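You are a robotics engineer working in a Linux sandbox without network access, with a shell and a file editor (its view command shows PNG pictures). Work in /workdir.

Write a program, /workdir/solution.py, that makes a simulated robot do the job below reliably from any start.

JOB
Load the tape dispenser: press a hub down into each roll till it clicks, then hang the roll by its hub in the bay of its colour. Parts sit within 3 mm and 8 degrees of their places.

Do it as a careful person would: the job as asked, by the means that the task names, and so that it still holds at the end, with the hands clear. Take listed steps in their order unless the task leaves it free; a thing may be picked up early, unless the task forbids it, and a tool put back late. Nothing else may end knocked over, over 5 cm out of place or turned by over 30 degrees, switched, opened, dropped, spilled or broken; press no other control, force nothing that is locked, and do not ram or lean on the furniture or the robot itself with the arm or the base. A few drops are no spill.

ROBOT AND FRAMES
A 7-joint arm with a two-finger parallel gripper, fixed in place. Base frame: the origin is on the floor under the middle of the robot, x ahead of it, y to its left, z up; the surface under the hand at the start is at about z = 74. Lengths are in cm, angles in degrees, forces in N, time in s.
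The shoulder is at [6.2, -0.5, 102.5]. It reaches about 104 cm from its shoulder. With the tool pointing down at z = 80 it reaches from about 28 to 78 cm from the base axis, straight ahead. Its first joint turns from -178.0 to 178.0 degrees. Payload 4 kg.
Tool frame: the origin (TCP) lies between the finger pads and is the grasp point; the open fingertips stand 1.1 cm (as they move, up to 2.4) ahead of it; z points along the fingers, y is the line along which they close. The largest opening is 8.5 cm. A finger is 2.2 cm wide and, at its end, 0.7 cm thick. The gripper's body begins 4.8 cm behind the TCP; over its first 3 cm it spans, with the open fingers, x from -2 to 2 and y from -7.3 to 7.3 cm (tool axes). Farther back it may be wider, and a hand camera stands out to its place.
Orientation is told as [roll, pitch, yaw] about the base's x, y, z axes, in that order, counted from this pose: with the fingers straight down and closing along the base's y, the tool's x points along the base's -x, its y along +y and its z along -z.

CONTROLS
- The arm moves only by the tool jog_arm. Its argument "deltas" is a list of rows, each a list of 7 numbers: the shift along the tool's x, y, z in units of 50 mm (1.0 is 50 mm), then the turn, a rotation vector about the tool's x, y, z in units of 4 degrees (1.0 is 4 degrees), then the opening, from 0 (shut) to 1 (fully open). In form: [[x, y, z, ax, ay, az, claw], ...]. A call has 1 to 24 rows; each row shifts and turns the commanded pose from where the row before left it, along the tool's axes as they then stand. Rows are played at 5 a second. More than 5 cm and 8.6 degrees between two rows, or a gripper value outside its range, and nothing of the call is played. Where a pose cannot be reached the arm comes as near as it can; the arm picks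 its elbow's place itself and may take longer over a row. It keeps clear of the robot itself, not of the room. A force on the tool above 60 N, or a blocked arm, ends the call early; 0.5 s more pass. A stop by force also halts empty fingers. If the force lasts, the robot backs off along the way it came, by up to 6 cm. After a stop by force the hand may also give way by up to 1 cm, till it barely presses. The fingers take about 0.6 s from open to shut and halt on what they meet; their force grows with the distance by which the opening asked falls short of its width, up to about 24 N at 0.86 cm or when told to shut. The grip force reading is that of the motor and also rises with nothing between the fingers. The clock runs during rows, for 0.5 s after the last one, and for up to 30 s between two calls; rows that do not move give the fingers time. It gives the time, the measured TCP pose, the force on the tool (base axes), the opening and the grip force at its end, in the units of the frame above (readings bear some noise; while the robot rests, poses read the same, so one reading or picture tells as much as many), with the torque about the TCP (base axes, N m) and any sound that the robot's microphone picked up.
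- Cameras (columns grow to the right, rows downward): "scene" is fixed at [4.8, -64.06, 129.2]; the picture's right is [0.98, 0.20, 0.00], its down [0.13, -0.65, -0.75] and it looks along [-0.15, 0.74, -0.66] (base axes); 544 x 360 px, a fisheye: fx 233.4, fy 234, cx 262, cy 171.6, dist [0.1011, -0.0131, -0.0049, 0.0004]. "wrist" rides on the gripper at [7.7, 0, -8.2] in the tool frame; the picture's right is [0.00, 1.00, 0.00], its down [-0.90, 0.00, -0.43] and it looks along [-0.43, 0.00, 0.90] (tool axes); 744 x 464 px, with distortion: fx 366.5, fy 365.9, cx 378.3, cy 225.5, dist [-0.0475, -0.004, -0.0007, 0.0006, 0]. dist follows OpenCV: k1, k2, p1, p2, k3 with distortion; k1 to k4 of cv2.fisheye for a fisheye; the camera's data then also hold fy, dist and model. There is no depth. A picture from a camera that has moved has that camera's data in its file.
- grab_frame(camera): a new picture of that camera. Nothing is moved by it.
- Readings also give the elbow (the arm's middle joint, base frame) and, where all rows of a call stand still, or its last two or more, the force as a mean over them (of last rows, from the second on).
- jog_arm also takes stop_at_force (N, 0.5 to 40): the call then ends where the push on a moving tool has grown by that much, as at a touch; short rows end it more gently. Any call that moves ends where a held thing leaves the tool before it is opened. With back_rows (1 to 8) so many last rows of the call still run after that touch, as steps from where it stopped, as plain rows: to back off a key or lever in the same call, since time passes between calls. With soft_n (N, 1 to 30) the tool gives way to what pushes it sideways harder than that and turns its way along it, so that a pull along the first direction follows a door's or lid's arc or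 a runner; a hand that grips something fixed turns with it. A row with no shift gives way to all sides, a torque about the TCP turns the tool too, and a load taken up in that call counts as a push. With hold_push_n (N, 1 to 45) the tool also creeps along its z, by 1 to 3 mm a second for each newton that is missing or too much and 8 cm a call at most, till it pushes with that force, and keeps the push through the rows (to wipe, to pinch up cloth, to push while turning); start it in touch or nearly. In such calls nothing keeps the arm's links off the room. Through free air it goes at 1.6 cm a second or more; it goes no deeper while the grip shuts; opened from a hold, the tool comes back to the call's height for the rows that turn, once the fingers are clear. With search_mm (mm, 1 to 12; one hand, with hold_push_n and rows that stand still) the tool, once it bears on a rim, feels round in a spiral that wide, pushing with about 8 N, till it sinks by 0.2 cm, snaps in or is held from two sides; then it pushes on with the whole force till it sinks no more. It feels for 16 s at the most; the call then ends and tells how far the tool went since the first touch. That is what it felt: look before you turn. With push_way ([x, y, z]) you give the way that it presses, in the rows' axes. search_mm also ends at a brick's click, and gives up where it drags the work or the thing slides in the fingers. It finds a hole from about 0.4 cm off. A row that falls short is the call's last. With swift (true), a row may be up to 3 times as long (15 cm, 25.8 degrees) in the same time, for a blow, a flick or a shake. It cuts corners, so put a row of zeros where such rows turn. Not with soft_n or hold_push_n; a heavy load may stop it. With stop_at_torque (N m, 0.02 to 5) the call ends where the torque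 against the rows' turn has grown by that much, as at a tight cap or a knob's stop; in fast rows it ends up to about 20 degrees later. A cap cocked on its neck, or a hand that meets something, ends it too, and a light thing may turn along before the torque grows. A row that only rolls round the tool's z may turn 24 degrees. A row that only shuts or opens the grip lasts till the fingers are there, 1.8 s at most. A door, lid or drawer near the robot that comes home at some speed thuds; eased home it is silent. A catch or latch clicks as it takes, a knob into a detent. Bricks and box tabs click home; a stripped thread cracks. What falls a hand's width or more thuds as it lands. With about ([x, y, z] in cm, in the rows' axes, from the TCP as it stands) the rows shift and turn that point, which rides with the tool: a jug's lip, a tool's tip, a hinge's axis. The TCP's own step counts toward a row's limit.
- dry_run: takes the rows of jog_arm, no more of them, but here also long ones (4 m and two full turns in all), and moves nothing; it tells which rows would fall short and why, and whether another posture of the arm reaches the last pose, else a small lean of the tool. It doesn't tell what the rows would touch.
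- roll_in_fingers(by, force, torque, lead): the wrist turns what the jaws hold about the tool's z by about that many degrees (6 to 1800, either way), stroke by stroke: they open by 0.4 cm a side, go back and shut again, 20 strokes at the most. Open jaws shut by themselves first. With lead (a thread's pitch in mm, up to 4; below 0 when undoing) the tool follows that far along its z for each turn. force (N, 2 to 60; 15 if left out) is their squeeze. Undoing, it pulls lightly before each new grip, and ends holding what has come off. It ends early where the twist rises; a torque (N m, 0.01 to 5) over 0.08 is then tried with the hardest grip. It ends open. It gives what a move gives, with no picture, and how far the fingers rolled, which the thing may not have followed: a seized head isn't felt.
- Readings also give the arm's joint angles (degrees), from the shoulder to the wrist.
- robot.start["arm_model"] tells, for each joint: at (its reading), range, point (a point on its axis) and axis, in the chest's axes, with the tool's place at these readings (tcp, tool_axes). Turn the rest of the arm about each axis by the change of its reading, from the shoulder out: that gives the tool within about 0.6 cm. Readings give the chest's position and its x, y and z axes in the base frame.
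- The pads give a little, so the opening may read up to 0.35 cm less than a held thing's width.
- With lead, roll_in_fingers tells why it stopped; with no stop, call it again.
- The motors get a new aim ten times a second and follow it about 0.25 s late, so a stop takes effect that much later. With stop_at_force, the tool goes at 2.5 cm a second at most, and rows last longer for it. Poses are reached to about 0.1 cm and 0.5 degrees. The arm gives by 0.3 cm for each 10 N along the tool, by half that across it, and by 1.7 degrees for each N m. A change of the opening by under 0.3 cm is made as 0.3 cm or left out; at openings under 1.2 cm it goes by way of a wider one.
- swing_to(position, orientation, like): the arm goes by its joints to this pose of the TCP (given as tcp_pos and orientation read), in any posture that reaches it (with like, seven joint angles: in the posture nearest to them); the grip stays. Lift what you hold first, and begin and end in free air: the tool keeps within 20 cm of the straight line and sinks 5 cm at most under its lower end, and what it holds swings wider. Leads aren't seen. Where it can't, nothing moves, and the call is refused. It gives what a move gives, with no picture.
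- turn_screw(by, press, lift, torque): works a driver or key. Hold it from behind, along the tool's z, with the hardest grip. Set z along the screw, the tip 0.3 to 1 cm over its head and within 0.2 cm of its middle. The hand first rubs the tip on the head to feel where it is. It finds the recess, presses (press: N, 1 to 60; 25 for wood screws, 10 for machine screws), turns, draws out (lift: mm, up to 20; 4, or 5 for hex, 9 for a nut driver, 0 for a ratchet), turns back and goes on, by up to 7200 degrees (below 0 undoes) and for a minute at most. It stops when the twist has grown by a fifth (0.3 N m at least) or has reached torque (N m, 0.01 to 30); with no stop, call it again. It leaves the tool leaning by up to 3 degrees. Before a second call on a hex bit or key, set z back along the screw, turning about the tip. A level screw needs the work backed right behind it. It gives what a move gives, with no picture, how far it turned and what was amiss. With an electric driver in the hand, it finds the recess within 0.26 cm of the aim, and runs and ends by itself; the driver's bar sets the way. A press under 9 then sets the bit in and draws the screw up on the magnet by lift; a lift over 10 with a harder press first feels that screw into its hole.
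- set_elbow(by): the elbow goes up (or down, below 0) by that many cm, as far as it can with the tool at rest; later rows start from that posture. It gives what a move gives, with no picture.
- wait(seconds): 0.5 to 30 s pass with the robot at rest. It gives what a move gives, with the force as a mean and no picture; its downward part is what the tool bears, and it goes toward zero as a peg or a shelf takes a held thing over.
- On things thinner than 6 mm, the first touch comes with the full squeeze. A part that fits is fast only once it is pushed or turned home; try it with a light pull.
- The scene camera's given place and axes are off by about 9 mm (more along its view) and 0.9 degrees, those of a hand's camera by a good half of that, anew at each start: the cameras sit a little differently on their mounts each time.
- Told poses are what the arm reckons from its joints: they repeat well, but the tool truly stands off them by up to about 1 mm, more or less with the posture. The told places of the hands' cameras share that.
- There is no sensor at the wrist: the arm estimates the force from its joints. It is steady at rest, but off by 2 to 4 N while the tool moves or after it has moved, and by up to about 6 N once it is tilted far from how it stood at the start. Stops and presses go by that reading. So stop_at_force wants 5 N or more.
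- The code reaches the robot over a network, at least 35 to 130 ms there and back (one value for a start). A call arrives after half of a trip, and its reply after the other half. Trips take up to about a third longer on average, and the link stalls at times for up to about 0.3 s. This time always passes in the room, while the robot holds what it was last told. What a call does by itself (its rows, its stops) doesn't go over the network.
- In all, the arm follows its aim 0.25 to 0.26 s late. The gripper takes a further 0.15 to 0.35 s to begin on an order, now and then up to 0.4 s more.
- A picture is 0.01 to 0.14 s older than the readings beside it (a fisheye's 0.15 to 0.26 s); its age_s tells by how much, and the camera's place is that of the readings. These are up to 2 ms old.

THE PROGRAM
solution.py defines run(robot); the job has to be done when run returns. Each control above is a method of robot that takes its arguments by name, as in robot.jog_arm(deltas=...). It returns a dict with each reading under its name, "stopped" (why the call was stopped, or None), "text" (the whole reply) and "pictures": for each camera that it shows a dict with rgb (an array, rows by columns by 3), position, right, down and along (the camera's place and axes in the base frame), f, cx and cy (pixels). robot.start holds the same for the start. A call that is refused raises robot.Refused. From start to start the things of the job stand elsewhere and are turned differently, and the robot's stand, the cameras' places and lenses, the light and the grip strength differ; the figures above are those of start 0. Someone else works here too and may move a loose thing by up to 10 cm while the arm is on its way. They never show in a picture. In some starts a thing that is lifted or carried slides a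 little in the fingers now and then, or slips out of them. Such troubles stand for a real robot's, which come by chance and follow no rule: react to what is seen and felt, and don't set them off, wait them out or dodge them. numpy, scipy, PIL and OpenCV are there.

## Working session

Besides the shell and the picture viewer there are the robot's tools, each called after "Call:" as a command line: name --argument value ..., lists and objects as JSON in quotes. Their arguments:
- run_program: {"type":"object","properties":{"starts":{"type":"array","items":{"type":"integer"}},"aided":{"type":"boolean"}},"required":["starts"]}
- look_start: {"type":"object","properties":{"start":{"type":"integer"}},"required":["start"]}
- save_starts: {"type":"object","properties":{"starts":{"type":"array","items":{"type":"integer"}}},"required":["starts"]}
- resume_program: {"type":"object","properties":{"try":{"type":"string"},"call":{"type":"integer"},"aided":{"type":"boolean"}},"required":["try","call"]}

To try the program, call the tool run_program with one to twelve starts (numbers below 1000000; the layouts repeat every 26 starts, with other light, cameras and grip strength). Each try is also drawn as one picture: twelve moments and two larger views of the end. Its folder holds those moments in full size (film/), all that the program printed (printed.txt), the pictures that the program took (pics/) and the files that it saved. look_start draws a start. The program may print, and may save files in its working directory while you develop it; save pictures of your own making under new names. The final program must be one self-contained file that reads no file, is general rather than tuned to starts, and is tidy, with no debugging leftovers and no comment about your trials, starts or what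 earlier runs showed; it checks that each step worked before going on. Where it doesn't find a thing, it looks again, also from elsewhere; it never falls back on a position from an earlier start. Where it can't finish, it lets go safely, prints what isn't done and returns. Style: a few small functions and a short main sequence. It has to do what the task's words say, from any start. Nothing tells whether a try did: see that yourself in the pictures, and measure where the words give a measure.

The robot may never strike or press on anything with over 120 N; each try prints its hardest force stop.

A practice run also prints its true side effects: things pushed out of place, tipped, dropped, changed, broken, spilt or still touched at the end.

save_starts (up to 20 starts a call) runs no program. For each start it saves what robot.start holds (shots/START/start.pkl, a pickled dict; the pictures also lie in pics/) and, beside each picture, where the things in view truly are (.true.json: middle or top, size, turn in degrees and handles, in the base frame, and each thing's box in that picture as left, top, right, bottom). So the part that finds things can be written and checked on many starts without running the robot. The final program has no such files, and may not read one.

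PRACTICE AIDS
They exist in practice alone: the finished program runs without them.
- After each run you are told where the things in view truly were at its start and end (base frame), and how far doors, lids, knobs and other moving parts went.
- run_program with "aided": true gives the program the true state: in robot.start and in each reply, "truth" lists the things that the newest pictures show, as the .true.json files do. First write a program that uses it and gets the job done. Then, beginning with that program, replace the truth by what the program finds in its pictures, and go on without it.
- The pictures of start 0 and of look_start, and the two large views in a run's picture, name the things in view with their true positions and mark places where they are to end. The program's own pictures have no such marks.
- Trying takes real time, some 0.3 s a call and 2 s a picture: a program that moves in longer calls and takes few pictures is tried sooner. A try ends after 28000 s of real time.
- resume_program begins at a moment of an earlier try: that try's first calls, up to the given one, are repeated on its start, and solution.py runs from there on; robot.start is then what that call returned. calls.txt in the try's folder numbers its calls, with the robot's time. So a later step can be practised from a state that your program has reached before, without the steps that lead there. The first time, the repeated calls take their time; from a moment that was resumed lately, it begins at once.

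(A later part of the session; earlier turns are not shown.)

```bash
cd /workdir; wc -l src/*.py dev/dbg.py; cat src/a_geo.py src/b_vis.py
```

```text
  247 src/a_geo.py
  160 src/b_vis.py
  192 src/c_arm.py
  195 src/d_scene.py
  103 src/e_plan.py
  110 src/f_job.py
   66 dev/dbg.py
 1073 total
"""Load the tape dispenser: press a hub into each roll, then hang each roll in the bay of its colour.

The parts are found by fitting their outlines to pictures of the wrist camera. Each grip is chosen
so that both the pick and the turned-over set-down are in reach and clear of everything else.
Lengths are in cm, angles in degrees, and poses are 4 x 4 matrices in the base frame.
"""
import functools
import itertools

import cv2
import numpy as np
from numpy.linalg import inv, norm
from scipy.optimize import linear_sum_assignment
from scipy.spatial import ConvexHull
from scipy.spatial.transform import Rotation

X, Y, Z = np.eye(3)
DOWN = np.diag([-1.0, 1.0, -1.0])
OVER = np.diag([-1.0, 1.0, -1.0, 1.0])


class Setback(Exception):
    """A step did not work out and has to be tried afresh."""


# ---------------------------------------------------------------- poses

def pose(position=(0, 0, 0), axes=np.eye(3)):
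    result = np.eye(4)
    result[:3, :3], result[:3, 3] = axes, position
    return result


def turn(vector):
    return Rotation.from_rotvec(vector, degrees=True).as_matrix()


def shifted(frame, by):
    return pose(by) @ frame


def apply(frame, points):
    return points @ frame[..., :3, :3].swapaxes(-1, -2) + (
        frame[..., None, :3, 3] if frame.ndim > 2 else frame[:3, 3])


def unit(vectors):
    return vectors / (norm(vectors, axis=-1, keepdims=True) + 1e-9)


def angle(a, b):
    return np.degrees(np.arccos(np.clip(unit(a) @ unit(b), -1, 1)))


def tipped(heading, tilt):
    """Axes whose z leans from upright by tilt, towards heading."""
    return turn(heading * Z) @ turn(tilt * Y)


def headings(step, tilt=0, span=360):
    return [tipped(heading, tilt) for heading in np.arange(-span / 2, span / 2, step)]


def grid(*axes):
    return np.array(list(itertools.product(*axes)), float)


def around(centre, reach, step, heights=(0,)):
    offsets = np.arange(-reach, reach + 1e-6, step)
    return centre + grid(offsets, offsets, heights)


def spread(start, end, step):
    """Evenly spaced points between two points, without the ends."""
    count = max(1, round(norm(np.subtract(end, start)) / step))
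    return np.linspace(start, end, 2 * count + 1)[1::2]


# ---------------------------------------------------------------- shapes of the parts and the hand

class Shape:
    """A solid made of convex pieces, with the edges that show in a picture.

    loops are closed polygons, rings are circles (x, y, z, radius) about z, and barrels are
    cylinders (radius, from z, to z) whose outline depends on where they are seen from.
    """

    def __init__(self, pieces, loops=(), rings=(), barrels=(), step=0.3):
        self.pieces, self.barrels, self.step = pieces, barrels, step
        self.planes = [np.unique(ConvexHull(piece).equations.round(5), axis=0) for piece in pieces]
        self.radius = norm(np.vstack(pieces), axis=1).max()
        self.lines = [np.empty((0, 6))]
        for loop in loops:
            self.lines += [line(a, b, step) for a, b in zip(loop, np.roll(loop, 1, 0))]
        for *centre, radius in rings:
            rim = circle(max(12, round(2 * np.pi * radius / step)))
            self.lines.append(np.hstack([centre + radius * rim, np.cross(Z, rim)]))

    def edges(self, eye):
        """Points and tangents of the edges that an eye at this place sees."""
        lines = list(self.lines)
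        for (radius, low, high), side in itertools.product(self.barrels, (-1, 1)):
            distance = np.hypot(*eye[:2])
            if distance > 1.2 * radius:
                bearing = np.arctan2(eye[1], eye[0]) + side * np.arccos(radius / distance)
                foot = radius * np.array([np.cos(bearing), np.sin(bearing), 0])
                lines.append(line(foot + low * Z, foot + high * Z, self.step * 0.7))
        lines = np.vstack(lines)
        lines = lines[~self.hides(eye, lines[:, :3])]
        return lines[:, :3], lines[:, 3:]

    def hides(self, eye, points, margin=-0.02):
        """Which of the points lie behind this solid, grown by the margin."""
        hidden = np.zeros(len(points), bool)
        for planes in self.planes:
            outside = planes[:, :3] @ eye + planes[:, 3] - margin
            rate = (points - eye) @ planes[:, :3].T + 1e-9
            enter = np.where(rate < 0, -outside / rate, 0).max(1)
            hidden |= enter < np.where(rate > 0, -outside / rate, 1).min(1).clip(max=1)
        return hidden


def line(start, end, step):
    points = spread(start, end, step)
    return np.hstack([points, np.tile(unit(np.subtract(end, start)), (len(points), 1))])


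def circle(count):
    bearings = np.arange(count) * 2 * np.pi / count
    return np.stack([np.cos(bearings), np.sin(bearings), 0 * bearings], 1)


def lathe(*profile):
    """Corners of a round piece with the given (radius, z) profile."""
    return np.vstack([radius * circle(20) + z * Z for radius, z in profile])


def rectangle(xs, ys, z):
    return grid(xs, ys, [z])[[0, 1, 3, 2]]


def round_shape(barrels, rings, pieces=()):
    return Shape([lathe((r, low), (r, high)) for r, low, high in barrels] + list(pieces),
                 rings=[(0, 0, z, r) for r, z in rings], barrels=barrels, step=0.25)


def block_shape(depth, width, height, holes=()):
    xs, ys = (-depth / 2, depth / 2), (-width / 2, width / 2)
    return Shape([grid(xs, ys, (0, height))], [rectangle(xs, ys, z) for z in (0, height)], holes, step=width / 20)


def dispenser_shape():
    """x runs along the row of bays and y away from the cutter bar; the origin is under the base."""
    pieces = [grid((-11.3, 11.3), (-5.9, 5.9), (0, 0.8)), grid((-10.9, 10.9), (-5.5, -4.0), (0, 3.6))]
    loops = [rectangle((-11.3, 11.3), (-5.9, 5.9), 0.65), rectangle((-10.8, 10.8), (-5.3, -4.2), 3.7)]
    half_cheek = np.array([(0, 3.75), (0.44, 3.75), (0.44, 4.65), (0.85, 5.05), (1.3, 5.05), (1.65, 4.65), (3, 0.8)])
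    for x in BAYS:
        loops.append(rectangle((x - 1.2, x + 1.2), (-3.65, 5.45), 0.82))
        for side in (-1, 1):
            faces = (x + 1.4 * side, x + 2.15 * side)
            pieces.append(grid(faces, (SEAT[1] - 0.44, SEAT[1] + 0.44), (0.8, 3.75)))
            outline = np.vstack([half_cheek[1:], half_cheek[:0:-1] * (-1, 1)]) + (SEAT[1], 0)
            loops += [np.insert(outline, 0, face, 1) for face in faces]
            for way in (-1, 1):
                horn = np.vstack([half_cheek[2:], (0.44, 0.8)]) * (way, 1) + (SEAT[1], 0)
                pieces.append(np.vstack([np.insert(horn, 0, face, 1) for face in faces]))
    return Shape(pieces, loops, step=0.8)


def leaflet_shape():
    """The origin is at the middle of the foot of the sheet, which leans back along x."""
    sheet = np.array([(0, -21, 0), (0, 21, 0), (14.3, 21, 26.3), (14.3, -21, 26.3)])
    return Shape([np.vstack([sheet, grid([19.3], (-21, 21), [0])])], [sheet], step=1.0)


def fingertip(opening):
    """How far the fingertips stand ahead of the TCP; they swing forward as they close."""
    return 2.41 - 1.3 * (max(opening - 1.6, 0) / 6.9) ** 2


@functools.cache
def hand_shape(opening):
    gap, tip = opening / 2, fingertip(opening)
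    pad = np.vstack([grid((-1.1, 1.1), (gap, gap + 0.72), [tip]),
                     grid((-1.1, 1.1), (gap, gap + 0.85), [tip - 1.2])])
    shank = np.vstack([pad[4:], grid((-1.15, 1.15), (gap, gap + 1.55), [tip - 3.9])])
    links = np.vstack([shank[4:], grid((-1.95, 1.95), (gap, gap + 1.2), [tip - 4.5]),
                       grid((-1.3, 1.3), [gap + 3], [tip - 4.6]), grid((-2, 2), (0.5, 6), [-8.5])])
    body = [grid((-2, 2), (-3.8, 3.8), (-6.5, -8)), lathe((3.9, -8), (4.0, -14), (4.8, -15), (4.8, -24)),
            lathe((5.5, -24), (5.5, -35)),
            grid((-5.3, 0), (-2, 2), (-7.9, -14)), grid((3, 8.8), (-2.3, 2.3), (-8.6, -12))]
    return Shape([piece * (1, side, 1) for piece in (pad, shank, links) for side in (-1, 1)] + body)


@functools.cache
def skin(shape, step=0.9):
    """Points all over the surface of a shape, closer together near its origin."""
    points = []
    for piece in shape.pieces:
        for a, b, c in piece[ConvexHull(piece).simplices]:
            count = int(max(norm(a - b), norm(b - c), norm(c - a)) / step * 2) + 2
            u, v = grid(*[np.linspace(0, 1, count)] * 2).T
            points.append((a + np.outer(u, b - a) + np.outer(v, c - a))[u + v < 1.001])
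    points = np.vstack(points)
    size = step * np.where(norm(points, axis=1) < 6, 0.7, 1.8)[:, None]
    first = np.unique(np.hstack([np.floor(points / size), size]), axis=0, return_index=True)[1]
    return np.vstack([points[first], *shape.pieces])


BAYS = (-8.1, -2.7, 2.7, 8.1)
SEAT = np.array([0, 1.8, 4.15])
HOLES = grid((-4.6, 4.6), (-4.6, 4.6), [1.6])
HUB_ENDS = [(0.4, -2.25, -1.25), (0.8, -1.25, -0.95), (1.55, 0.95, 1.25), (0.4, 1.25, 2.25)]
HUB_RINGS = [(0.38, -2.23), (0.8, -1.25), (1.55, 0.95), (1.55, 1.25), (0.38, 2.23)]
HUB = round_shape(HUB_ENDS + [(1.28, -0.75, 0.95)], HUB_RINGS + [(1.28, -0.75), (1.1, -0.95)],
                  [lathe((1.1, -0.95), (1.28, -0.75))])
ROLL = round_shape([(2.8, -0.95, 0.95)], [(2.8, -0.95), (2.8, 0.95), (1.42, 0.95)])
LOADED_ROLL = round_shape(HUB_ENDS + [(2.8, -0.95, 0.95)], HUB_RINGS + [(2.8, -0.95), (2.8, 0.95), (1.42, -0.95)])
MAT = block_shape(56, 62, 0.6)
ROLL_BLOCK = block_shape(16, 16, 1.6)
HUB_BLOCK = block_shape(12, 12, 1.4, [(x, y, 1.4, 0.5) for x, y in grid((-3.3, 3.3), (-3.3, 3.3))])
DISPENSER = dispenser_shape()
LEAFLET = leaflet_shape()
SURROUNDINGS = Shape([grid((-40, 35), (42, 80), (0, 9)), grid((-40, 35), (-48, -80), (0, 9))])


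class Thing:
    def __init__(self, shape, frame):
        self.shape, self.frame, self.share = shape, frame, 0.0

    @property
    def centre(self):
        return self.frame[:3, 3]

    @property
    def axis(self):
        return self.frame[:3, 2]

    def edges(self, eye):
        points, tangents = self.shape.edges(apply(inv(self.frame), eye))
        return apply(self.frame, points), tangents @ self.frame[:3, :3].T

    def hides(self, eye, points, margin):
        back = inv(self.frame)
        return self.shape.hides(apply(back, eye), apply(back, points), margin)


# ---------------------------------------------------------------- seeing

FLAT = np.array([1, 1, 0.002, 0.002, 0.002, 10])
FREE = np.array([1, 1, 1, 20, 20, 20])


class View:
    """An undistorted picture of the wrist camera. mount is the camera's error, shared by all views."""

    def __init__(self, picture, hand, mount):
        self.lens = np.array([[picture["f"], 0, picture["cx"]], [0, picture["fy"], picture["cy"]], [0, 0, 1]])
        axes = Rotation.from_matrix(np.array([picture[k] for k in ("right", "down", "along")]).T).as_matrix()
        self.told, self.mount, self.hand = pose(picture["position"], axes), mount, hand
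        size = picture["rgb"].shape[1::-1]
        maps = cv2.initUndistortRectifyMap(self.lens, np.array(picture["dist"]), None, self.lens, size, cv2.CV_32FC1)
        self.image = cv2.GaussianBlur(cv2.remap(picture["rgb"].astype(np.float32), *maps, cv2.INTER_CUBIC), (0, 0), 0.7)
        self.mask_fingers()

    def mask_fingers(self):
        free = np.pad(np.ones(np.subtract(self.image.shape[:2], 8), np.uint8), 4)
        for piece in self.hand.shape.pieces[:6]:
            corners = self.project(apply(self.hand.frame, piece)).round().astype(np.int32)
            cv2.fillConvexPoly(free, cv2.convexHull(corners), 0)
        self.free = cv2.erode(free, np.ones((9, 9), np.uint8))

    @property
    def frame(self):
        return self.told @ self.mount

    @property
    def eye(self):
        return self.frame[:3, 3]

    def project(self, points):
        rays = apply(inv(self.frame), points) @ self.lens.T
        return rays[..., :2] / np.maximum(rays[..., 2:], 0.1)

    def normals(self, points, tangents):
        return unit(self.project(points + 0.01 * tangents) - self.project(points))[:, ::-1] * (1, -1)

    def shows(self, pixels):
        return sample(self.free, pixels) > 0

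    def directions(self, blur):
        """Per pixel: how clearly an edge runs there (as a vector at twice its angle), and if it is in view."""
        smooth = cv2.GaussianBlur(self.image, (0, 0), blur)
        gx, gy = (cv2.Sobel(smooth, cv2.CV_32F, *order, scale=1 / 8) for order in ((1, 0), (0, 1)))
        slope = np.sqrt((gx * gx + gy * gy).sum(2)) + 1e-3
        crisp = cv2.morphologyEx(slope, cv2.MORPH_TOPHAT, np.ones((2 * round(2 * blur) + 1,) * 2, np.uint8))
        weight = self.free * crisp / (crisp + 2 / blur) / slope ** 2
        return np.dstack([(gx * gx - gy * gy).sum(2) * weight, 2 * (gx * gy).sum(2) * weight, self.free]).astype(np.float32)

    def nearest_edges(self, pixels, normals, reach):
        """Signed distance from each pixel, along its normal, to the likeliest edge, and that edge's strength."""
        steps = np.arange(-reach - 3, reach + 3.01, 0.5)
        profile = sample(self.image, pixels[:, None] + steps[:, None] * normals[:, None])
        slope = norm(profile[:, 2:] - profile[:, :-2], axis=2)
        left, middle, right = slope[:, 4:-6], slope[:, 5:-5], slope[:, 6:-4]
        peaks = np.where((middle >= left) & (middle > right), middle - np.minimum(slope[:, :-10], slope[:, 10:]), 0).clip(0)
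        best = np.arange(len(pixels)), (peaks / (peaks + 10) * np.exp(-(steps[6:-6] / reach) ** 2)).argmax(1)
        between = 0.25 * (left[best] - right[best]) / np.minimum(left[best] - 2 * middle[best] + right[best], -1e-6)
        return steps[6:-6][best[1]] + between.clip(-0.25, 0.25), peaks[best]


def sample(image, pixels):
    """Values of an image at pixel positions; zero outside of it."""
    flat = np.resize(pixels.astype(np.float32).clip(-9, 9999), (pixels.size // 2048 + 1, 1024, 2))
    values = cv2.remap(image, flat, None, cv2.INTER_LINEAR).reshape(-1, *image.shape[2:])
    return values[:pixels.size // 2].reshape(pixels.shape[:-1] + image.shape[2:])


def visible_edges(thing, view, others):
    points, tangents = thing.edges(view.eye)
    seen = view.shows(view.project(points))
    for other in others:
        if other is not thing and norm(other.centre - thing.centre) < other.shape.radius + thing.shape.radius + 10:
            seen &= ~other.hides(view.eye, points, -0.05)
    return points[seen], tangents[seen]


def edge_equations(thing, view, others, reach):
    """Weighted linear equations for small motions of the thing and of the camera that meet the edges."""
    points, tangents = visible_edges(thing, view, others)
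    pixels, normals = view.project(points), view.normals(points, tangents)
    gaps, strength = view.nearest_edges(pixels, normals, reach)
    slope = np.stack([((view.project(points + 0.01 * axis) - pixels) * normals).sum(1) / 0.01 for axis in (X, Y, Z)], 1)
    axes = view.frame[:3, :3]
    own = np.hstack([slope, np.radians(np.cross(points - thing.centre, slope))])
    camera = -np.hstack([slope @ axes, np.radians(np.cross(points - view.eye, slope)) @ axes])
    weights = strength / (strength + 4) / (1 + (3 * gaps / reach) ** 2)
    return own, camera, gaps, weights, (strength > 2.5) & (abs(gaps) < 1)


def fit(things, views, others=(), freedom=FREE, reaches=(8, 5, 3, 3, 2, 2), calibrate=False):
    """Moves the things (and the camera's mount) onto the edges in the views.

    Each thing's share becomes the part of its visible edges that the pictures confirm.
    """
    size = 6 * len(things) + 6
    scale = np.hstack([np.tile(freedom, len(things)), np.full(6, 1.0 if calibrate else 1e-6)])
    for reach in reaches:
        matrix, vector = np.diag(scale ** -2.0), np.zeros(size)
        for i, thing in enumerate(things):
            parts = [edge_equations(thing, view, others, reach) for view in views]
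            own, camera, gaps, weights, confirmed = (np.concatenate(part) for part in zip(*parts))
            rows = np.zeros((len(gaps), size))
            rows[:, 6 * i:6 * i + 6], rows[:, -6:] = own, camera
            matrix += rows.T * weights @ rows
            vector += rows.T @ (weights * gaps)
            thing.share = confirmed.sum() / (len(confirmed) + 10)
        steps = np.linalg.solve(matrix, vector).reshape(-1, 6)
        for thing, step in zip(things, steps):
            thing.frame = pose(thing.centre + step[:3], turn(step[3:]) @ thing.frame[:3, :3])
        views[0].mount[:] = views[0].mount @ pose(steps[-1, :3], turn(steps[-1, 3:]))


def search(shape, views, centres, rotations, blur=1.0, count=1):
    """The placings of a shape, out of all centres and rotations, whose edges match the views best."""
    if not len(centres):
        return []
    scores, maps = np.zeros((len(centres), len(rotations))), [view.directions(blur) for view in views]
    tiles = np.unique(np.floor((centres - centres.min(0)) / 14), axis=0, return_inverse=True)[1].ravel()
    for tile, (j, axes) in itertools.product(range(tiles.max() + 1), enumerate(rotations)):
        places = centres[tiles == tile]
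        thing, total, weight = Thing(shape, pose(places.mean(0), axes)), 0, 0
        for view, directions in zip(views, maps):
            if angle(thing.centre - view.eye, view.frame[:3, 2]) < 50:
                points, tangents = thing.edges(view.eye)
                some = np.linspace(0, len(points) - 1, min(len(points), 90)).astype(int)
                u, v = view.normals(points[some], tangents[some]).T
                found = sample(directions, view.project(points[some] - thing.centre + places[:, None]))
                total += (found[..., 0] @ (u * u - v * v) + found[..., 1] @ (2 * u * v)) / len(some)
                weight += found[..., 2].mean(1)
        scores[tiles == tile, j] = total / (weight + 0.5)
    result = []
    while len(result) < count and scores.max() > 0:
        i, j = np.unravel_index(scores.argmax(), scores.shape)
        result.append(Thing(shape, pose(centres[i], rotations[j])))
        scores[np.ix_(norm(centres - centres[i], axis=1) < 1, norm(np.array(rotations) - rotations[j], axis=(1, 2)) < 0.7)] = 0
    return result


def best_fit(guesses, views, others, freedom, reaches=(4, 3, 3, 2, 2, 2)):
    """Fits each guess, then some variations of the best one, and returns the one that fits best."""
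    for guess in guesses:
        fit([guess], views, others, freedom, reaches)
    first = max(guesses, key=lambda guess: guess.share)
    changes = np.vstack([np.eye(6), -np.eye(6)]) * (0.25, 0.25, 0.25, 8, 8, 0) * (freedom > 0.1)
    nearby = [Thing(first.shape, pose(first.centre + c[:3], turn(c[3:]) @ first.frame[:3, :3])) for c in changes if c.any()]
    for guess in nearby:
        fit([guess], views, others, freedom, reaches)
    return max([first] + nearby, key=lambda guess: guess.share)


def colours(views, points):
    """The median colour of each point over the views that show it."""
    pixels = [view.project(points) for view in views]
    found = np.sort([np.where(view.shows(at)[:, None], sample(view.image, at), np.inf) for view, at in zip(views, pixels)], 0)
    middle = np.isfinite(found).sum(0, keepdims=True) // 2
    return np.nan_to_num(np.take_along_axis(found, middle, 0)[0], posinf=0)
```

```bash
cd /workdir; cat src/c_arm.py src/d_scene.py
```

```text
# ---------------------------------------------------------------- the arm

class Arm:
    """The robot's controls and its kinematics."""

    def __init__(self, robot):
        self.robot, self.reply, self.asked = robot, robot.start, robot.start["gripper_width"]
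        model = robot.start["arm_model"]
        chest = pose(robot.start["chest position"], np.array(robot.start["chest axes"]).T)
        self.zero, self.limits = np.array(model["at"]), np.array(model["range"])
        self.pivots = apply(chest, np.array(model["point"]))
        self.hinges = unit(np.array(model["axis"]) @ chest[:3, :3].T)
        self.home = chest @ pose(model["tcp"], np.array(model["tool_axes"]).T)
        self.mount, self.held, self.ordered = np.eye(4), None, self.tool

    @property
    def tool(self):
        return pose(self.reply["tcp_pos"], Rotation.from_euler("xyz", self.reply["orientation"], True).as_matrix() @ DOWN)

    @property
    def joints(self):
        return np.array(self.reply["joint angles"])

    @property
    def opening(self):
        return min(round(self.reply["gripper_width"], 1), 8.5)

    @property
    def points(self):
        """The surface of the hand and of what it holds, in the tool's frame."""
        held = [apply(self.held.frame, skin(self.held.shape))] if self.held else []
        return np.vstack([skin(hand_shape(self.opening)), *held])

    def forward(self, joints):
        """For each posture: the tool's pose, and a point on and the axis of each joint."""
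        frames, pivots, hinges = np.tile(np.eye(4), (len(joints), 1, 1)), [], []
        for change, pivot, hinge in zip((joints - self.zero).T, self.pivots, self.hinges):
            pivots.append(frames[:, :3, :3] @ pivot + frames[:, :3, 3])
            hinges.append(frames[:, :3, :3] @ hinge)
            frames[:, :3, :3] = frames[:, :3, :3] @ turn(np.outer(change, hinge))
            frames[:, :3, 3] = pivots[-1] - frames[:, :3, :3] @ pivot
        return frames @ self.home, np.stack(pivots, 1), np.stack(hinges, 1)

    def may_reach(self, tools):
        """A quick test whether the wrist would be within the arm's length of the shoulder."""
        wrist = (tools @ inv(self.home) @ np.r_[self.pivots[5], 1])[..., :3]
        return norm(wrist - self.pivots[1], axis=-1) < norm(np.diff(self.pivots[1:6:2], axis=0), axis=1).sum() + 1

    def solve(self, tools, joints):
        """Postures that reach the tool poses from the given ones, with the elbow's swivel kept, and their ease."""
        joints = joints.copy()
        for _ in range(22):
            frames, pivots, hinges = self.forward(joints)
            twist = Rotation.from_matrix(tools[:, :3, :3] @ frames[:, :3, :3].swapaxes(1, 2)).as_rotvec()
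            error = np.hstack([(tools - frames)[:, :3, 3] / 30, twist])
            slopes = np.dstack([np.cross(hinges, frames[:, None, :3, 3] - pivots) / 30, hinges])
            slopes[:, 2] = 0
            step = (slopes @ np.linalg.solve(slopes.swapaxes(1, 2) @ slopes + 2e-3 * np.eye(6), error[..., None]))[..., 0]
            joints += np.degrees(step / np.maximum(1, 2 * abs(step).max(1, keepdims=True)))
            joints[:, 3] = joints[:, 3].clip(min=5)
        return joints, norm(error, axis=1) < 0.004

    def ease(self, joints):
        """How well a posture keeps off the joint limits and the straight elbow and wrist; below 0 is unfit."""
        room = np.minimum(joints - self.limits[:, 0], self.limits[:, 1] - joints).min(-1)
        room = np.minimum(room, np.minimum(joints[..., 3] - 8, 1.5 * abs(joints[..., 5]) - 10))
        return np.where(room < 4, -np.inf, room.clip(max=20) / 20 + 0.5 - abs(joints[..., 2]) / 200 - abs(joints[..., 4]) / 700)

    def postures(self, tools, hovers):
        """The easiest posture at each hover pose from which the matching tool pose is reached, with its ease."""
        swivels = (0, -22, 22, -45, 45)
        seeds = np.array([[np.degrees(np.arctan2(t[1, 3], t[0, 3])), 40, s, 70, 0, 50, 0] for s in swivels for t in tools])
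        low, low_reached = self.solve(np.tile(tools, (len(swivels), 1, 1)), seeds)
        high, high_reached = self.solve(np.tile(hovers, (len(swivels), 1, 1)), low)
        both = np.stack([low, high])
        both = np.concatenate([both, both * (1, 1, 1, 1, 1, -1, 1) + (0, 0, 0, 0, 180, 0, 180)], 1)
        both -= np.round(both[0] / 360) * 360
        reached = np.tile(low_reached & high_reached & (abs(high - low).max(1) < 40), 2)
        ease = np.where(reached, self.ease(both).min(0), -np.inf).reshape(-1, len(tools))
        best = ease.argmax(0), np.arange(len(tools))
        return both[1].reshape(-1, len(tools), 7)[best], ease[best]

    def note(self, reply):
        self.reply = reply
        if reply["stopped"]:
            self.ordered = self.tool
        if self.held and (self.opening < self.asked + 0.25 or "left the tool" in str(reply["stopped"])):
            self.held = None
            raise Setback("the thing is not in the fingers")

    def play(self, rows, **options):
        self.note(self.robot.jog_arm(deltas=[[*map(float, row), min(self.asked / 8.5, 1.0)] for row in rows], **options))

    def slide(self, goal, step=2.0, force=None):
        """Moves the tool straight to a pose. Returns False if something stopped it on the way."""
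        change, self.ordered = inv(self.ordered) @ goal, goal
        twist = Rotation.from_matrix(change[:3, :3]).as_rotvec(degrees=True)
        count = int(max(norm(change[:3, 3]) / step, norm(twist) / 4)) + 1
        rows = [np.r_[change[:3, 3] @ turn(twist * i / count) / 5, twist / 4] / count for i in range(count)]
        for first in range(0, count, 24):
            self.play(rows[first:first + 24], **({"stop_at_force": force} if force else {}))
            if self.reply["stopped"]:
                return False
        return True

    def swing(self, joints):
        goal = self.forward(joints[None])[0][0]
        angles = Rotation.from_matrix(goal[:3, :3] @ DOWN).as_euler("xyz", True)
        try:
            reply = self.robot.swing_to(position=goal[:3, 3].tolist(), orientation=angles.tolist(), like=joints.tolist())
        except self.robot.Refused as refusal:
            raise Setback(f"a move was refused: {refusal}")
        self.ordered = goal
        self.note(reply)
        if reply["stopped"]:
            raise Setback(f"a move was stopped: {reply['stopped']}")

    def travel(self, joints, relief):
        for stop in route(self, relief, joints):
            self.swing(stop)

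    def fingers(self, opening):
        self.asked = opening
        self.play([np.zeros(6)] * 2)

    def look(self):
        picture = self.robot.grab_frame(camera="wrist")["pictures"]["wrist"]
        return View(picture, Thing(hand_shape(self.opening), self.tool), self.mount)


# ---------------------------------------------------------------- keeping clear

class Relief:
    """Height maps of the things on the table, grown by ever wider margins."""

    CELL, CORNER, SIZE = 0.2, np.array([10, -80]), (550, 850)
    MARGINS = (0.12, 0.25, 0.5, 1.0, 2.0, 4.0, 6.0)

    def __init__(self, things, table):
        heights = np.full(self.SIZE, table, np.float32)
        for thing in things:
            for piece, planes in zip(thing.shape.pieces, thing.shape.planes):
                cells = self.cells(apply(thing.frame, piece))
                window = tuple(slice(low, high + 1) for low, high in zip(cells.min(0), cells.max(0)))
                places = np.moveaxis(np.mgrid[window], 0, -1) * self.CELL + self.CORNER
                planes = planes @ inv(thing.frame)
                rise = np.where(abs(planes[:, 2]) < 1e-4, 1e-4, planes[:, 2])
                levels = -(places @ planes[:, :2].T + planes[:, 3]) / rise
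                top = levels[..., rise > 0].min(-1)
                heights[window] = np.maximum(heights[window], np.where(top > levels[..., rise < 0].max(-1), top, 0))
        disks = [cv2.getStructuringElement(cv2.MORPH_ELLIPSE, (2 * round(m / self.CELL) + 1,) * 2) for m in self.MARGINS]
        self.maps = np.dstack([cv2.dilate(heights, disk) + m for disk, m in zip(disks, self.MARGINS)])

    def cells(self, points):
        return np.rint((points[..., :2] - self.CORNER) / self.CELL).astype(int).clip(0, np.subtract(self.SIZE, 1))

    def room(self, points):
        """How many of the margins each point keeps."""
        cells = self.cells(points)
        return (points[..., 2:] > self.maps[cells[..., 0], cells[..., 1]]).sum(-1)

    def hand_room(self, tools, points):
        """The margins kept by the hand at each tool pose. Its body is allowed one less than its fingers."""
        return (self.room(apply(tools, points)) - (points[:, 2] < -4)).min(-1).clip(0)

    def arm_clear(self, arm, joints):
        pivots = arm.forward(joints)[1]
        forearm = np.linspace(pivots[:, 3], pivots[:, 5], 8, axis=1)
        return (self.room(forearm) == len(self.MARGINS)).all(1)


def route(arm, relief, goal):
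    """Postures to pass on a way to the goal posture that keeps the hand clear."""
    start, points, random = arm.joints, arm.points, np.random.default_rng()
    wanted = min(4, relief.hand_room(arm.forward(np.array([start, goal]))[0], points).min())

    def clear(way):
        joints = np.vstack([spread(a, b, 4) for a, b in zip(way, way[1:])])
        tools = arm.forward(joints)[0]
        return (relief.hand_room(tools, points) >= wanted).all() and relief.arm_clear(arm, joints).all() \
            and norm(tools[:, :2, 3], axis=1).min() > 35

    for attempt in range(1500):
        shares = np.sort(random.uniform(0, 1, min(attempt, 1 + attempt % 2)))
        wander = random.normal((0, -1, 0, 0.5, 0, 0, 0), (0.5, 0.6, 0.5, 1, 1, 1, 1), (len(shares), 7))
        stops = start + np.outer(shares, goal - start) + wander * (2 + attempt / 50)
        way = [start, *stops.clip(arm.limits[:, 0] + 5, arm.limits[:, 1] - 5), goal]
        if clear(way):
            return [q for a, b in zip(way, way[1:]) for q in np.linspace(a, b, int(abs(b - a).max() / 90) + 2)[1:]]
    raise Setback("no clear way was found")


# ---------------------------------------------------------------- finding the things

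TABLE = 74.0
LENS = pose((7.7, 0, -8.2), np.array([(0, 1, 0), (-0.902, 0, -0.431), (-0.431, 0, 0.902)]).T)
LOOKOUTS = [(57, -20, 22), (57, 8, 22), (57, 34, 22), (72, 30, 36), (72, 5, 36), (72, -20, 36)]
MAT_TINT = np.array([80, 110, 80])
TINTS = {"cream": (205, 172, 122), "red": (170, 45, 36), "blue": (54, 80, 138), "green": (64, 124, 56)}


def aim(target, distance, heading, lean):
    """The tool pose from which the camera sees the target, with the fingers leaning towards heading."""
    axes = turn((heading - 180) * Z) @ turn(lean * Y) @ DOWN
    return pose(target - axes @ apply(LENS, distance * Z), axes)


def tint_gaps(found, tints):
    """How unlike each found colour is to each tint, with little regard to brightness."""
    gaps = np.log(np.array(found) + 15)[..., None, :] - np.log(np.array(list(tints)) + 15)
    return norm(gaps - 0.7 * gaps.mean(-1, keepdims=True), axis=-1)


def rolls_on(block):
    return [Thing(ROLL, pose(hole + 0.95 * Z)) for hole in apply(block.frame, HOLES)]


class Chart:
    """The table as seen from above, with the colours scaled so that the mat has its usual tint."""

    CELL = 0.4

    def __init__(self, views, height):
        xs, ys = np.arange(34, 108, self.CELL), np.arange(-52, 62, self.CELL)
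        self.places = grid(xs, ys, [height]).reshape(len(xs), len(ys), 3)
        rgb = colours(views, self.places.reshape(-1, 3)).reshape(self.places.shape)
        green = self.share(rgb[..., 1] > 1.1 * rgb[..., ::2].max(-1), 2) > 0.7
        count, labels, stats, _ = cv2.connectedComponentsWithStats(green.astype(np.uint8))
        if count < 2 or stats[1:, 4].max() * self.CELL ** 2 < 500:
            raise Setback("the mat was not found")
        self.mat = labels == 1 + stats[1:, 4].argmax()
        self.balance = MAT_TINT / np.median(rgb[self.mat], 0)
        self.rgb = (rgb * self.balance).astype(np.float32)
        red, green, blue = np.moveaxis(self.rgb, 2, 0)
        self.wood = (red > 1.6 * blue) & (red > green) & (green > 1.2 * blue)
        self.pale = (red > 0.97 * green) & (red < 1.55 * blue) & (green > 90)
        self.dark = (green < 100) & ~self.mat

    def share(self, mask, width):
        return cv2.blur(mask.astype(np.float32), (round(width / self.CELL),) * 2)

    def local(self, thing):
        return np.moveaxis(apply(inv(thing.frame), self.places), 2, 0)

    def blobs(self):
        """Where edges of all directions meet, unlike along a plain border."""
        gx, gy = (cv2.Sobel(np.log(self.rgb + 20), cv2.CV_32F, *order, scale=1 / 8) for order in ((1, 0), (0, 1)))
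        weight = 1 / ((gx * gx + gy * gy).sum(2) + 0.04 ** 2)
        xx, xy, yy = (cv2.GaussianBlur(p.sum(2) * weight, (0, 0), 3.5) for p in (gx * gx, gx * gy, gy * gy))
        return xx + yy - np.hypot(xx - yy, 2 * xy) > 0.25


class Scene:
    """What is known of the things on the table, and the looking that it takes."""

    def __init__(self, arm):
        self.arm, self.fixtures, self.rolls, self.hubs, self.bays = arm, {}, {}, [], {}
        self.calibrated, self.lifted = False, None

    @property
    def things(self):
        return [t for t in (*self.fixtures.values(), *self.rolls.values(), *self.hubs) if t is not self.lifted]

    def others(self, *without):
        return [thing for thing in self.things if thing not in without]

    def relief(self, *without):
        if "leaflet" not in self.fixtures:
            return Relief([], TABLE + 8)
        return Relief([Thing(SURROUNDINGS, self.fixtures["mat"].frame), *self.others(*without)], TABLE)

    def look_from(self, tools):
        """Takes a picture from one of the tool poses, the earlier the better."""
        tools, relief = np.array(tools), self.relief()
        joints, ease = self.arm.postures(tools, tools)
        merit = np.where(relief.hand_room(tools, self.arm.points) >= 5, ease, -np.inf) - 0.2 * np.arange(len(tools))
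        if merit.max() == -np.inf:
            raise Setback("no place to look from was in reach")
        self.arm.travel(joints[merit.argmax()], relief)
        return self.arm.look()

    def look_at(self, target, distance, side=0, swivel=0):
        bearing = np.degrees(np.arctan2(target[1], target[0]))
        return self.look_from([shifted(aim(target, distance + back, bearing + swivel * part, lean), turn(bearing * Z) @ Y * side)
                               for back in (0, 6) for part in (1, 0.6) for lean in (22, 32, 44)])

    def survey(self, stray):
        """Looks over the whole table, from places that stray by so many cm from the usual ones."""
        places = np.array(LOOKOUTS) + np.random.default_rng().uniform(-stray, stray, (len(LOOKOUTS), 3))
        views = [self.look_from([aim(np.array([x, y, TABLE]), 41, 0, lean + more) for more in (0, 8)]) for x, y, lean in places]
        self.find_fixtures(views)
        chart = Chart(views, TABLE + 1.7)
        self.find_rolls(views, chart)
        self.find_hubs(views, chart)

    def find(self, name, shape, views, centres, rotations):
        """Confirms a fixture where it was last seen, or else searches for it."""
        thing = self.fixtures.get(name)
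        if thing:
            before = thing.share
            fit([thing], views, self.things, FLAT, (3, 2, 2))
        if not thing or thing.share < 0.85 * before:
            guesses = search(shape, views, centres, rotations, blur=2, count=5)
            thing = guesses and best_fit(guesses, views, [], FLAT, (8, 5, 3, 2))
        if not thing or thing.share < 0.3:
            raise Setback(f"the {name} was not found")
        self.fixtures[name] = thing
        return thing

    def find_fixtures(self, views):
        chart = Chart(views, TABLE + 0.6)
        axes = turn(((cv2.minAreaRect(chart.places[chart.mat][:, :2].astype(np.float32))[2] + 45) % 90 - 45) * Z)
        x, y, _ = (chart.places[chart.mat] @ axes).T
        middle = axes @ (x.min() + 27.6, (y.min() + y.max()) / 2, TABLE)
        x, y, _ = chart.local(Thing(MAT, pose(middle, axes)))
        covered = (abs(x + 8) < 20) & (abs(y) < 31) & (chart.share(chart.mat, 9) < 0.2)
        block = self.find("roll block", ROLL_BLOCK, views, chart.places[covered & (chart.share(chart.wood, 15) > 0.3)],
                          headings(3, span=90))
        if not self.calibrated:
            self.calibrate(block, views)
        self.find("mat", MAT, views, around(middle, 2, 0.4), [axes @ a for a in headings(1, span=6)])
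        self.find("leaflet", LEAFLET, views, chart.places[(abs(x - 8) < 5) & (abs(y) < 5)], [axes @ a for a in headings(2, span=30)])
        covered &= norm(chart.places - block.centre, axis=2) > 13
        self.find("hub block", HUB_BLOCK, views, chart.places[covered & (chart.share(chart.wood, 9) > 0.6)], headings(3, span=90))
        dark = chart.share(chart.dark, 16) * covered
        self.find("dispenser", DISPENSER, views, chart.places[(dark > 0.8 * dark.max()) & covered], headings(4))

    def calibrate(self, block, views):
        """Finds how the camera truly sits on the hand, from pictures of the rolls taken from several sides."""
        close = [self.look_at(block.centre, far, swivel=swivel) for far, swivel in ((32, 0), (22, 0), (25, 80), (25, -80))]
        fit([block], views + close, rolls_on(block), FLAT, (24, 20, 20, 16, 12, 10, 8, 6, 5), calibrate=True)
        things = [block, *rolls_on(block)]
        fit(things, views + close, things, FLAT, (8, 6, 5, 3, 3, 2, 2, 2), calibrate=True)
        if sorted(thing.share for thing in things)[-3] < 0.7:
            self.arm.mount[:] = np.eye(4)
            raise Setback("the camera could not be calibrated")
        self.calibrated = True
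        for view in views:
            view.mask_fingers()

    def find_rolls(self, views, chart):
        block = self.fixtures["roll block"]
        rolls = [best_fit(search(ROLL, views, around(hole + 0.95 * Z, 1, 0.2), [np.eye(3)]), views, [], FLAT)
                 for hole in apply(block.frame, HOLES)]
        tints = [np.median(colours(views, apply(roll.frame, 2.15 * circle(24) + 0.95 * Z)), 0) * chart.balance for roll in rolls]
        order = linear_sum_assignment(tint_gaps(tints, TINTS.values()).T)[1]
        if not self.rolls:
            self.rolls = {name: rolls[i] for name, i in zip(TINTS, order)}
            dispenser = self.fixtures["dispenser"]
            strips = [apply(dispenser.frame, grid((x - 0.4, x, x + 0.4), np.arange(-2, 5.1, 0.5), [0.82])) for x in BAYS]
            tints = [np.median(colours(views, strip), 0) * chart.balance for strip in strips]
            self.bays = dict(zip(TINTS, np.take(BAYS, linear_sum_assignment(tint_gaps(tints, TINTS.values()).T)[1])))

    def find_hubs(self, views, chart):
        self.hubs = []
        x, y, _ = chart.local(self.fixtures["mat"])
        along, across, _ = chart.local(self.fixtures["leaflet"])
        likely = chart.blobs() & (chart.share(chart.pale, 1.2) > 0.7) & (abs(y) < 47) & (x > -38) & (x < 22)
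        likely &= (along < -1) | (abs(across) > 22)
        centres = chart.places[likely] + np.outer(np.where((abs(x) < 28) & (abs(y) < 31), 0.3, -0.3)[likely], Z)
        guesses = search(HUB, views, (centres[:, None] + grid((-0.1, 0.1), (-0.1, 0.1), [0])).reshape(-1, 3), headings(10, 81), count=40)
        guesses += [Thing(HUB, pose(p)) for p in apply(self.fixtures["hub block"].frame, grid((-3.3, 3.3), (-3.3, 3.3), [2.65]))]
        for guess in guesses:
            fit([guess], views, self.things, FLAT if guess.axis[2] > 0.98 else FREE * 0.3, (3, 2, 2))
        for guess in sorted(guesses, key=lambda guess: -guess.share):
            if guess.share > 0.4 and all(norm(guess.centre - other.centre) > 2.4 for other in [*self.hubs, *self.rolls.values()]):
                self.hubs.append(guess)

    def examine(self, hub):
        """Looks closely at a hub, from two sides."""
        views = [self.look_at(hub.centre, 20, side) for side in (-3.5, 3.5)]
        if hub.axis[2] > 0.98:
            return self.confirm(hub, views[1])
        rotations = headings(10, 81) + headings(10, 103)
        guesses = search(HUB, views, around(hub.centre, 1.2, 0.15, (-0.4, 0, 0.4)), rotations, blur=1.2, count=6)
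        found = best_fit(guesses + [Thing(HUB, hub.frame)], views, self.others(hub), FREE)
        if found.share < 0.5:
            self.hubs.remove(hub)
            raise Setback("a hub is not where it seemed to be")
        hub.frame, hub.share = found.frame, found.share

    def confirm(self, thing, view, others=(), freedom=FLAT):
        """Corrects a thing's pose by one more picture, or finds that it has been moved."""
        found = best_fit([Thing(thing.shape, thing.frame)], [view], [*others, *self.others(thing)], freedom, (6, 4, 3, 2, 2))
        if found.share < 0.5:
            raise Setback("a thing is no longer where it was")
        thing.frame = found.frame
```

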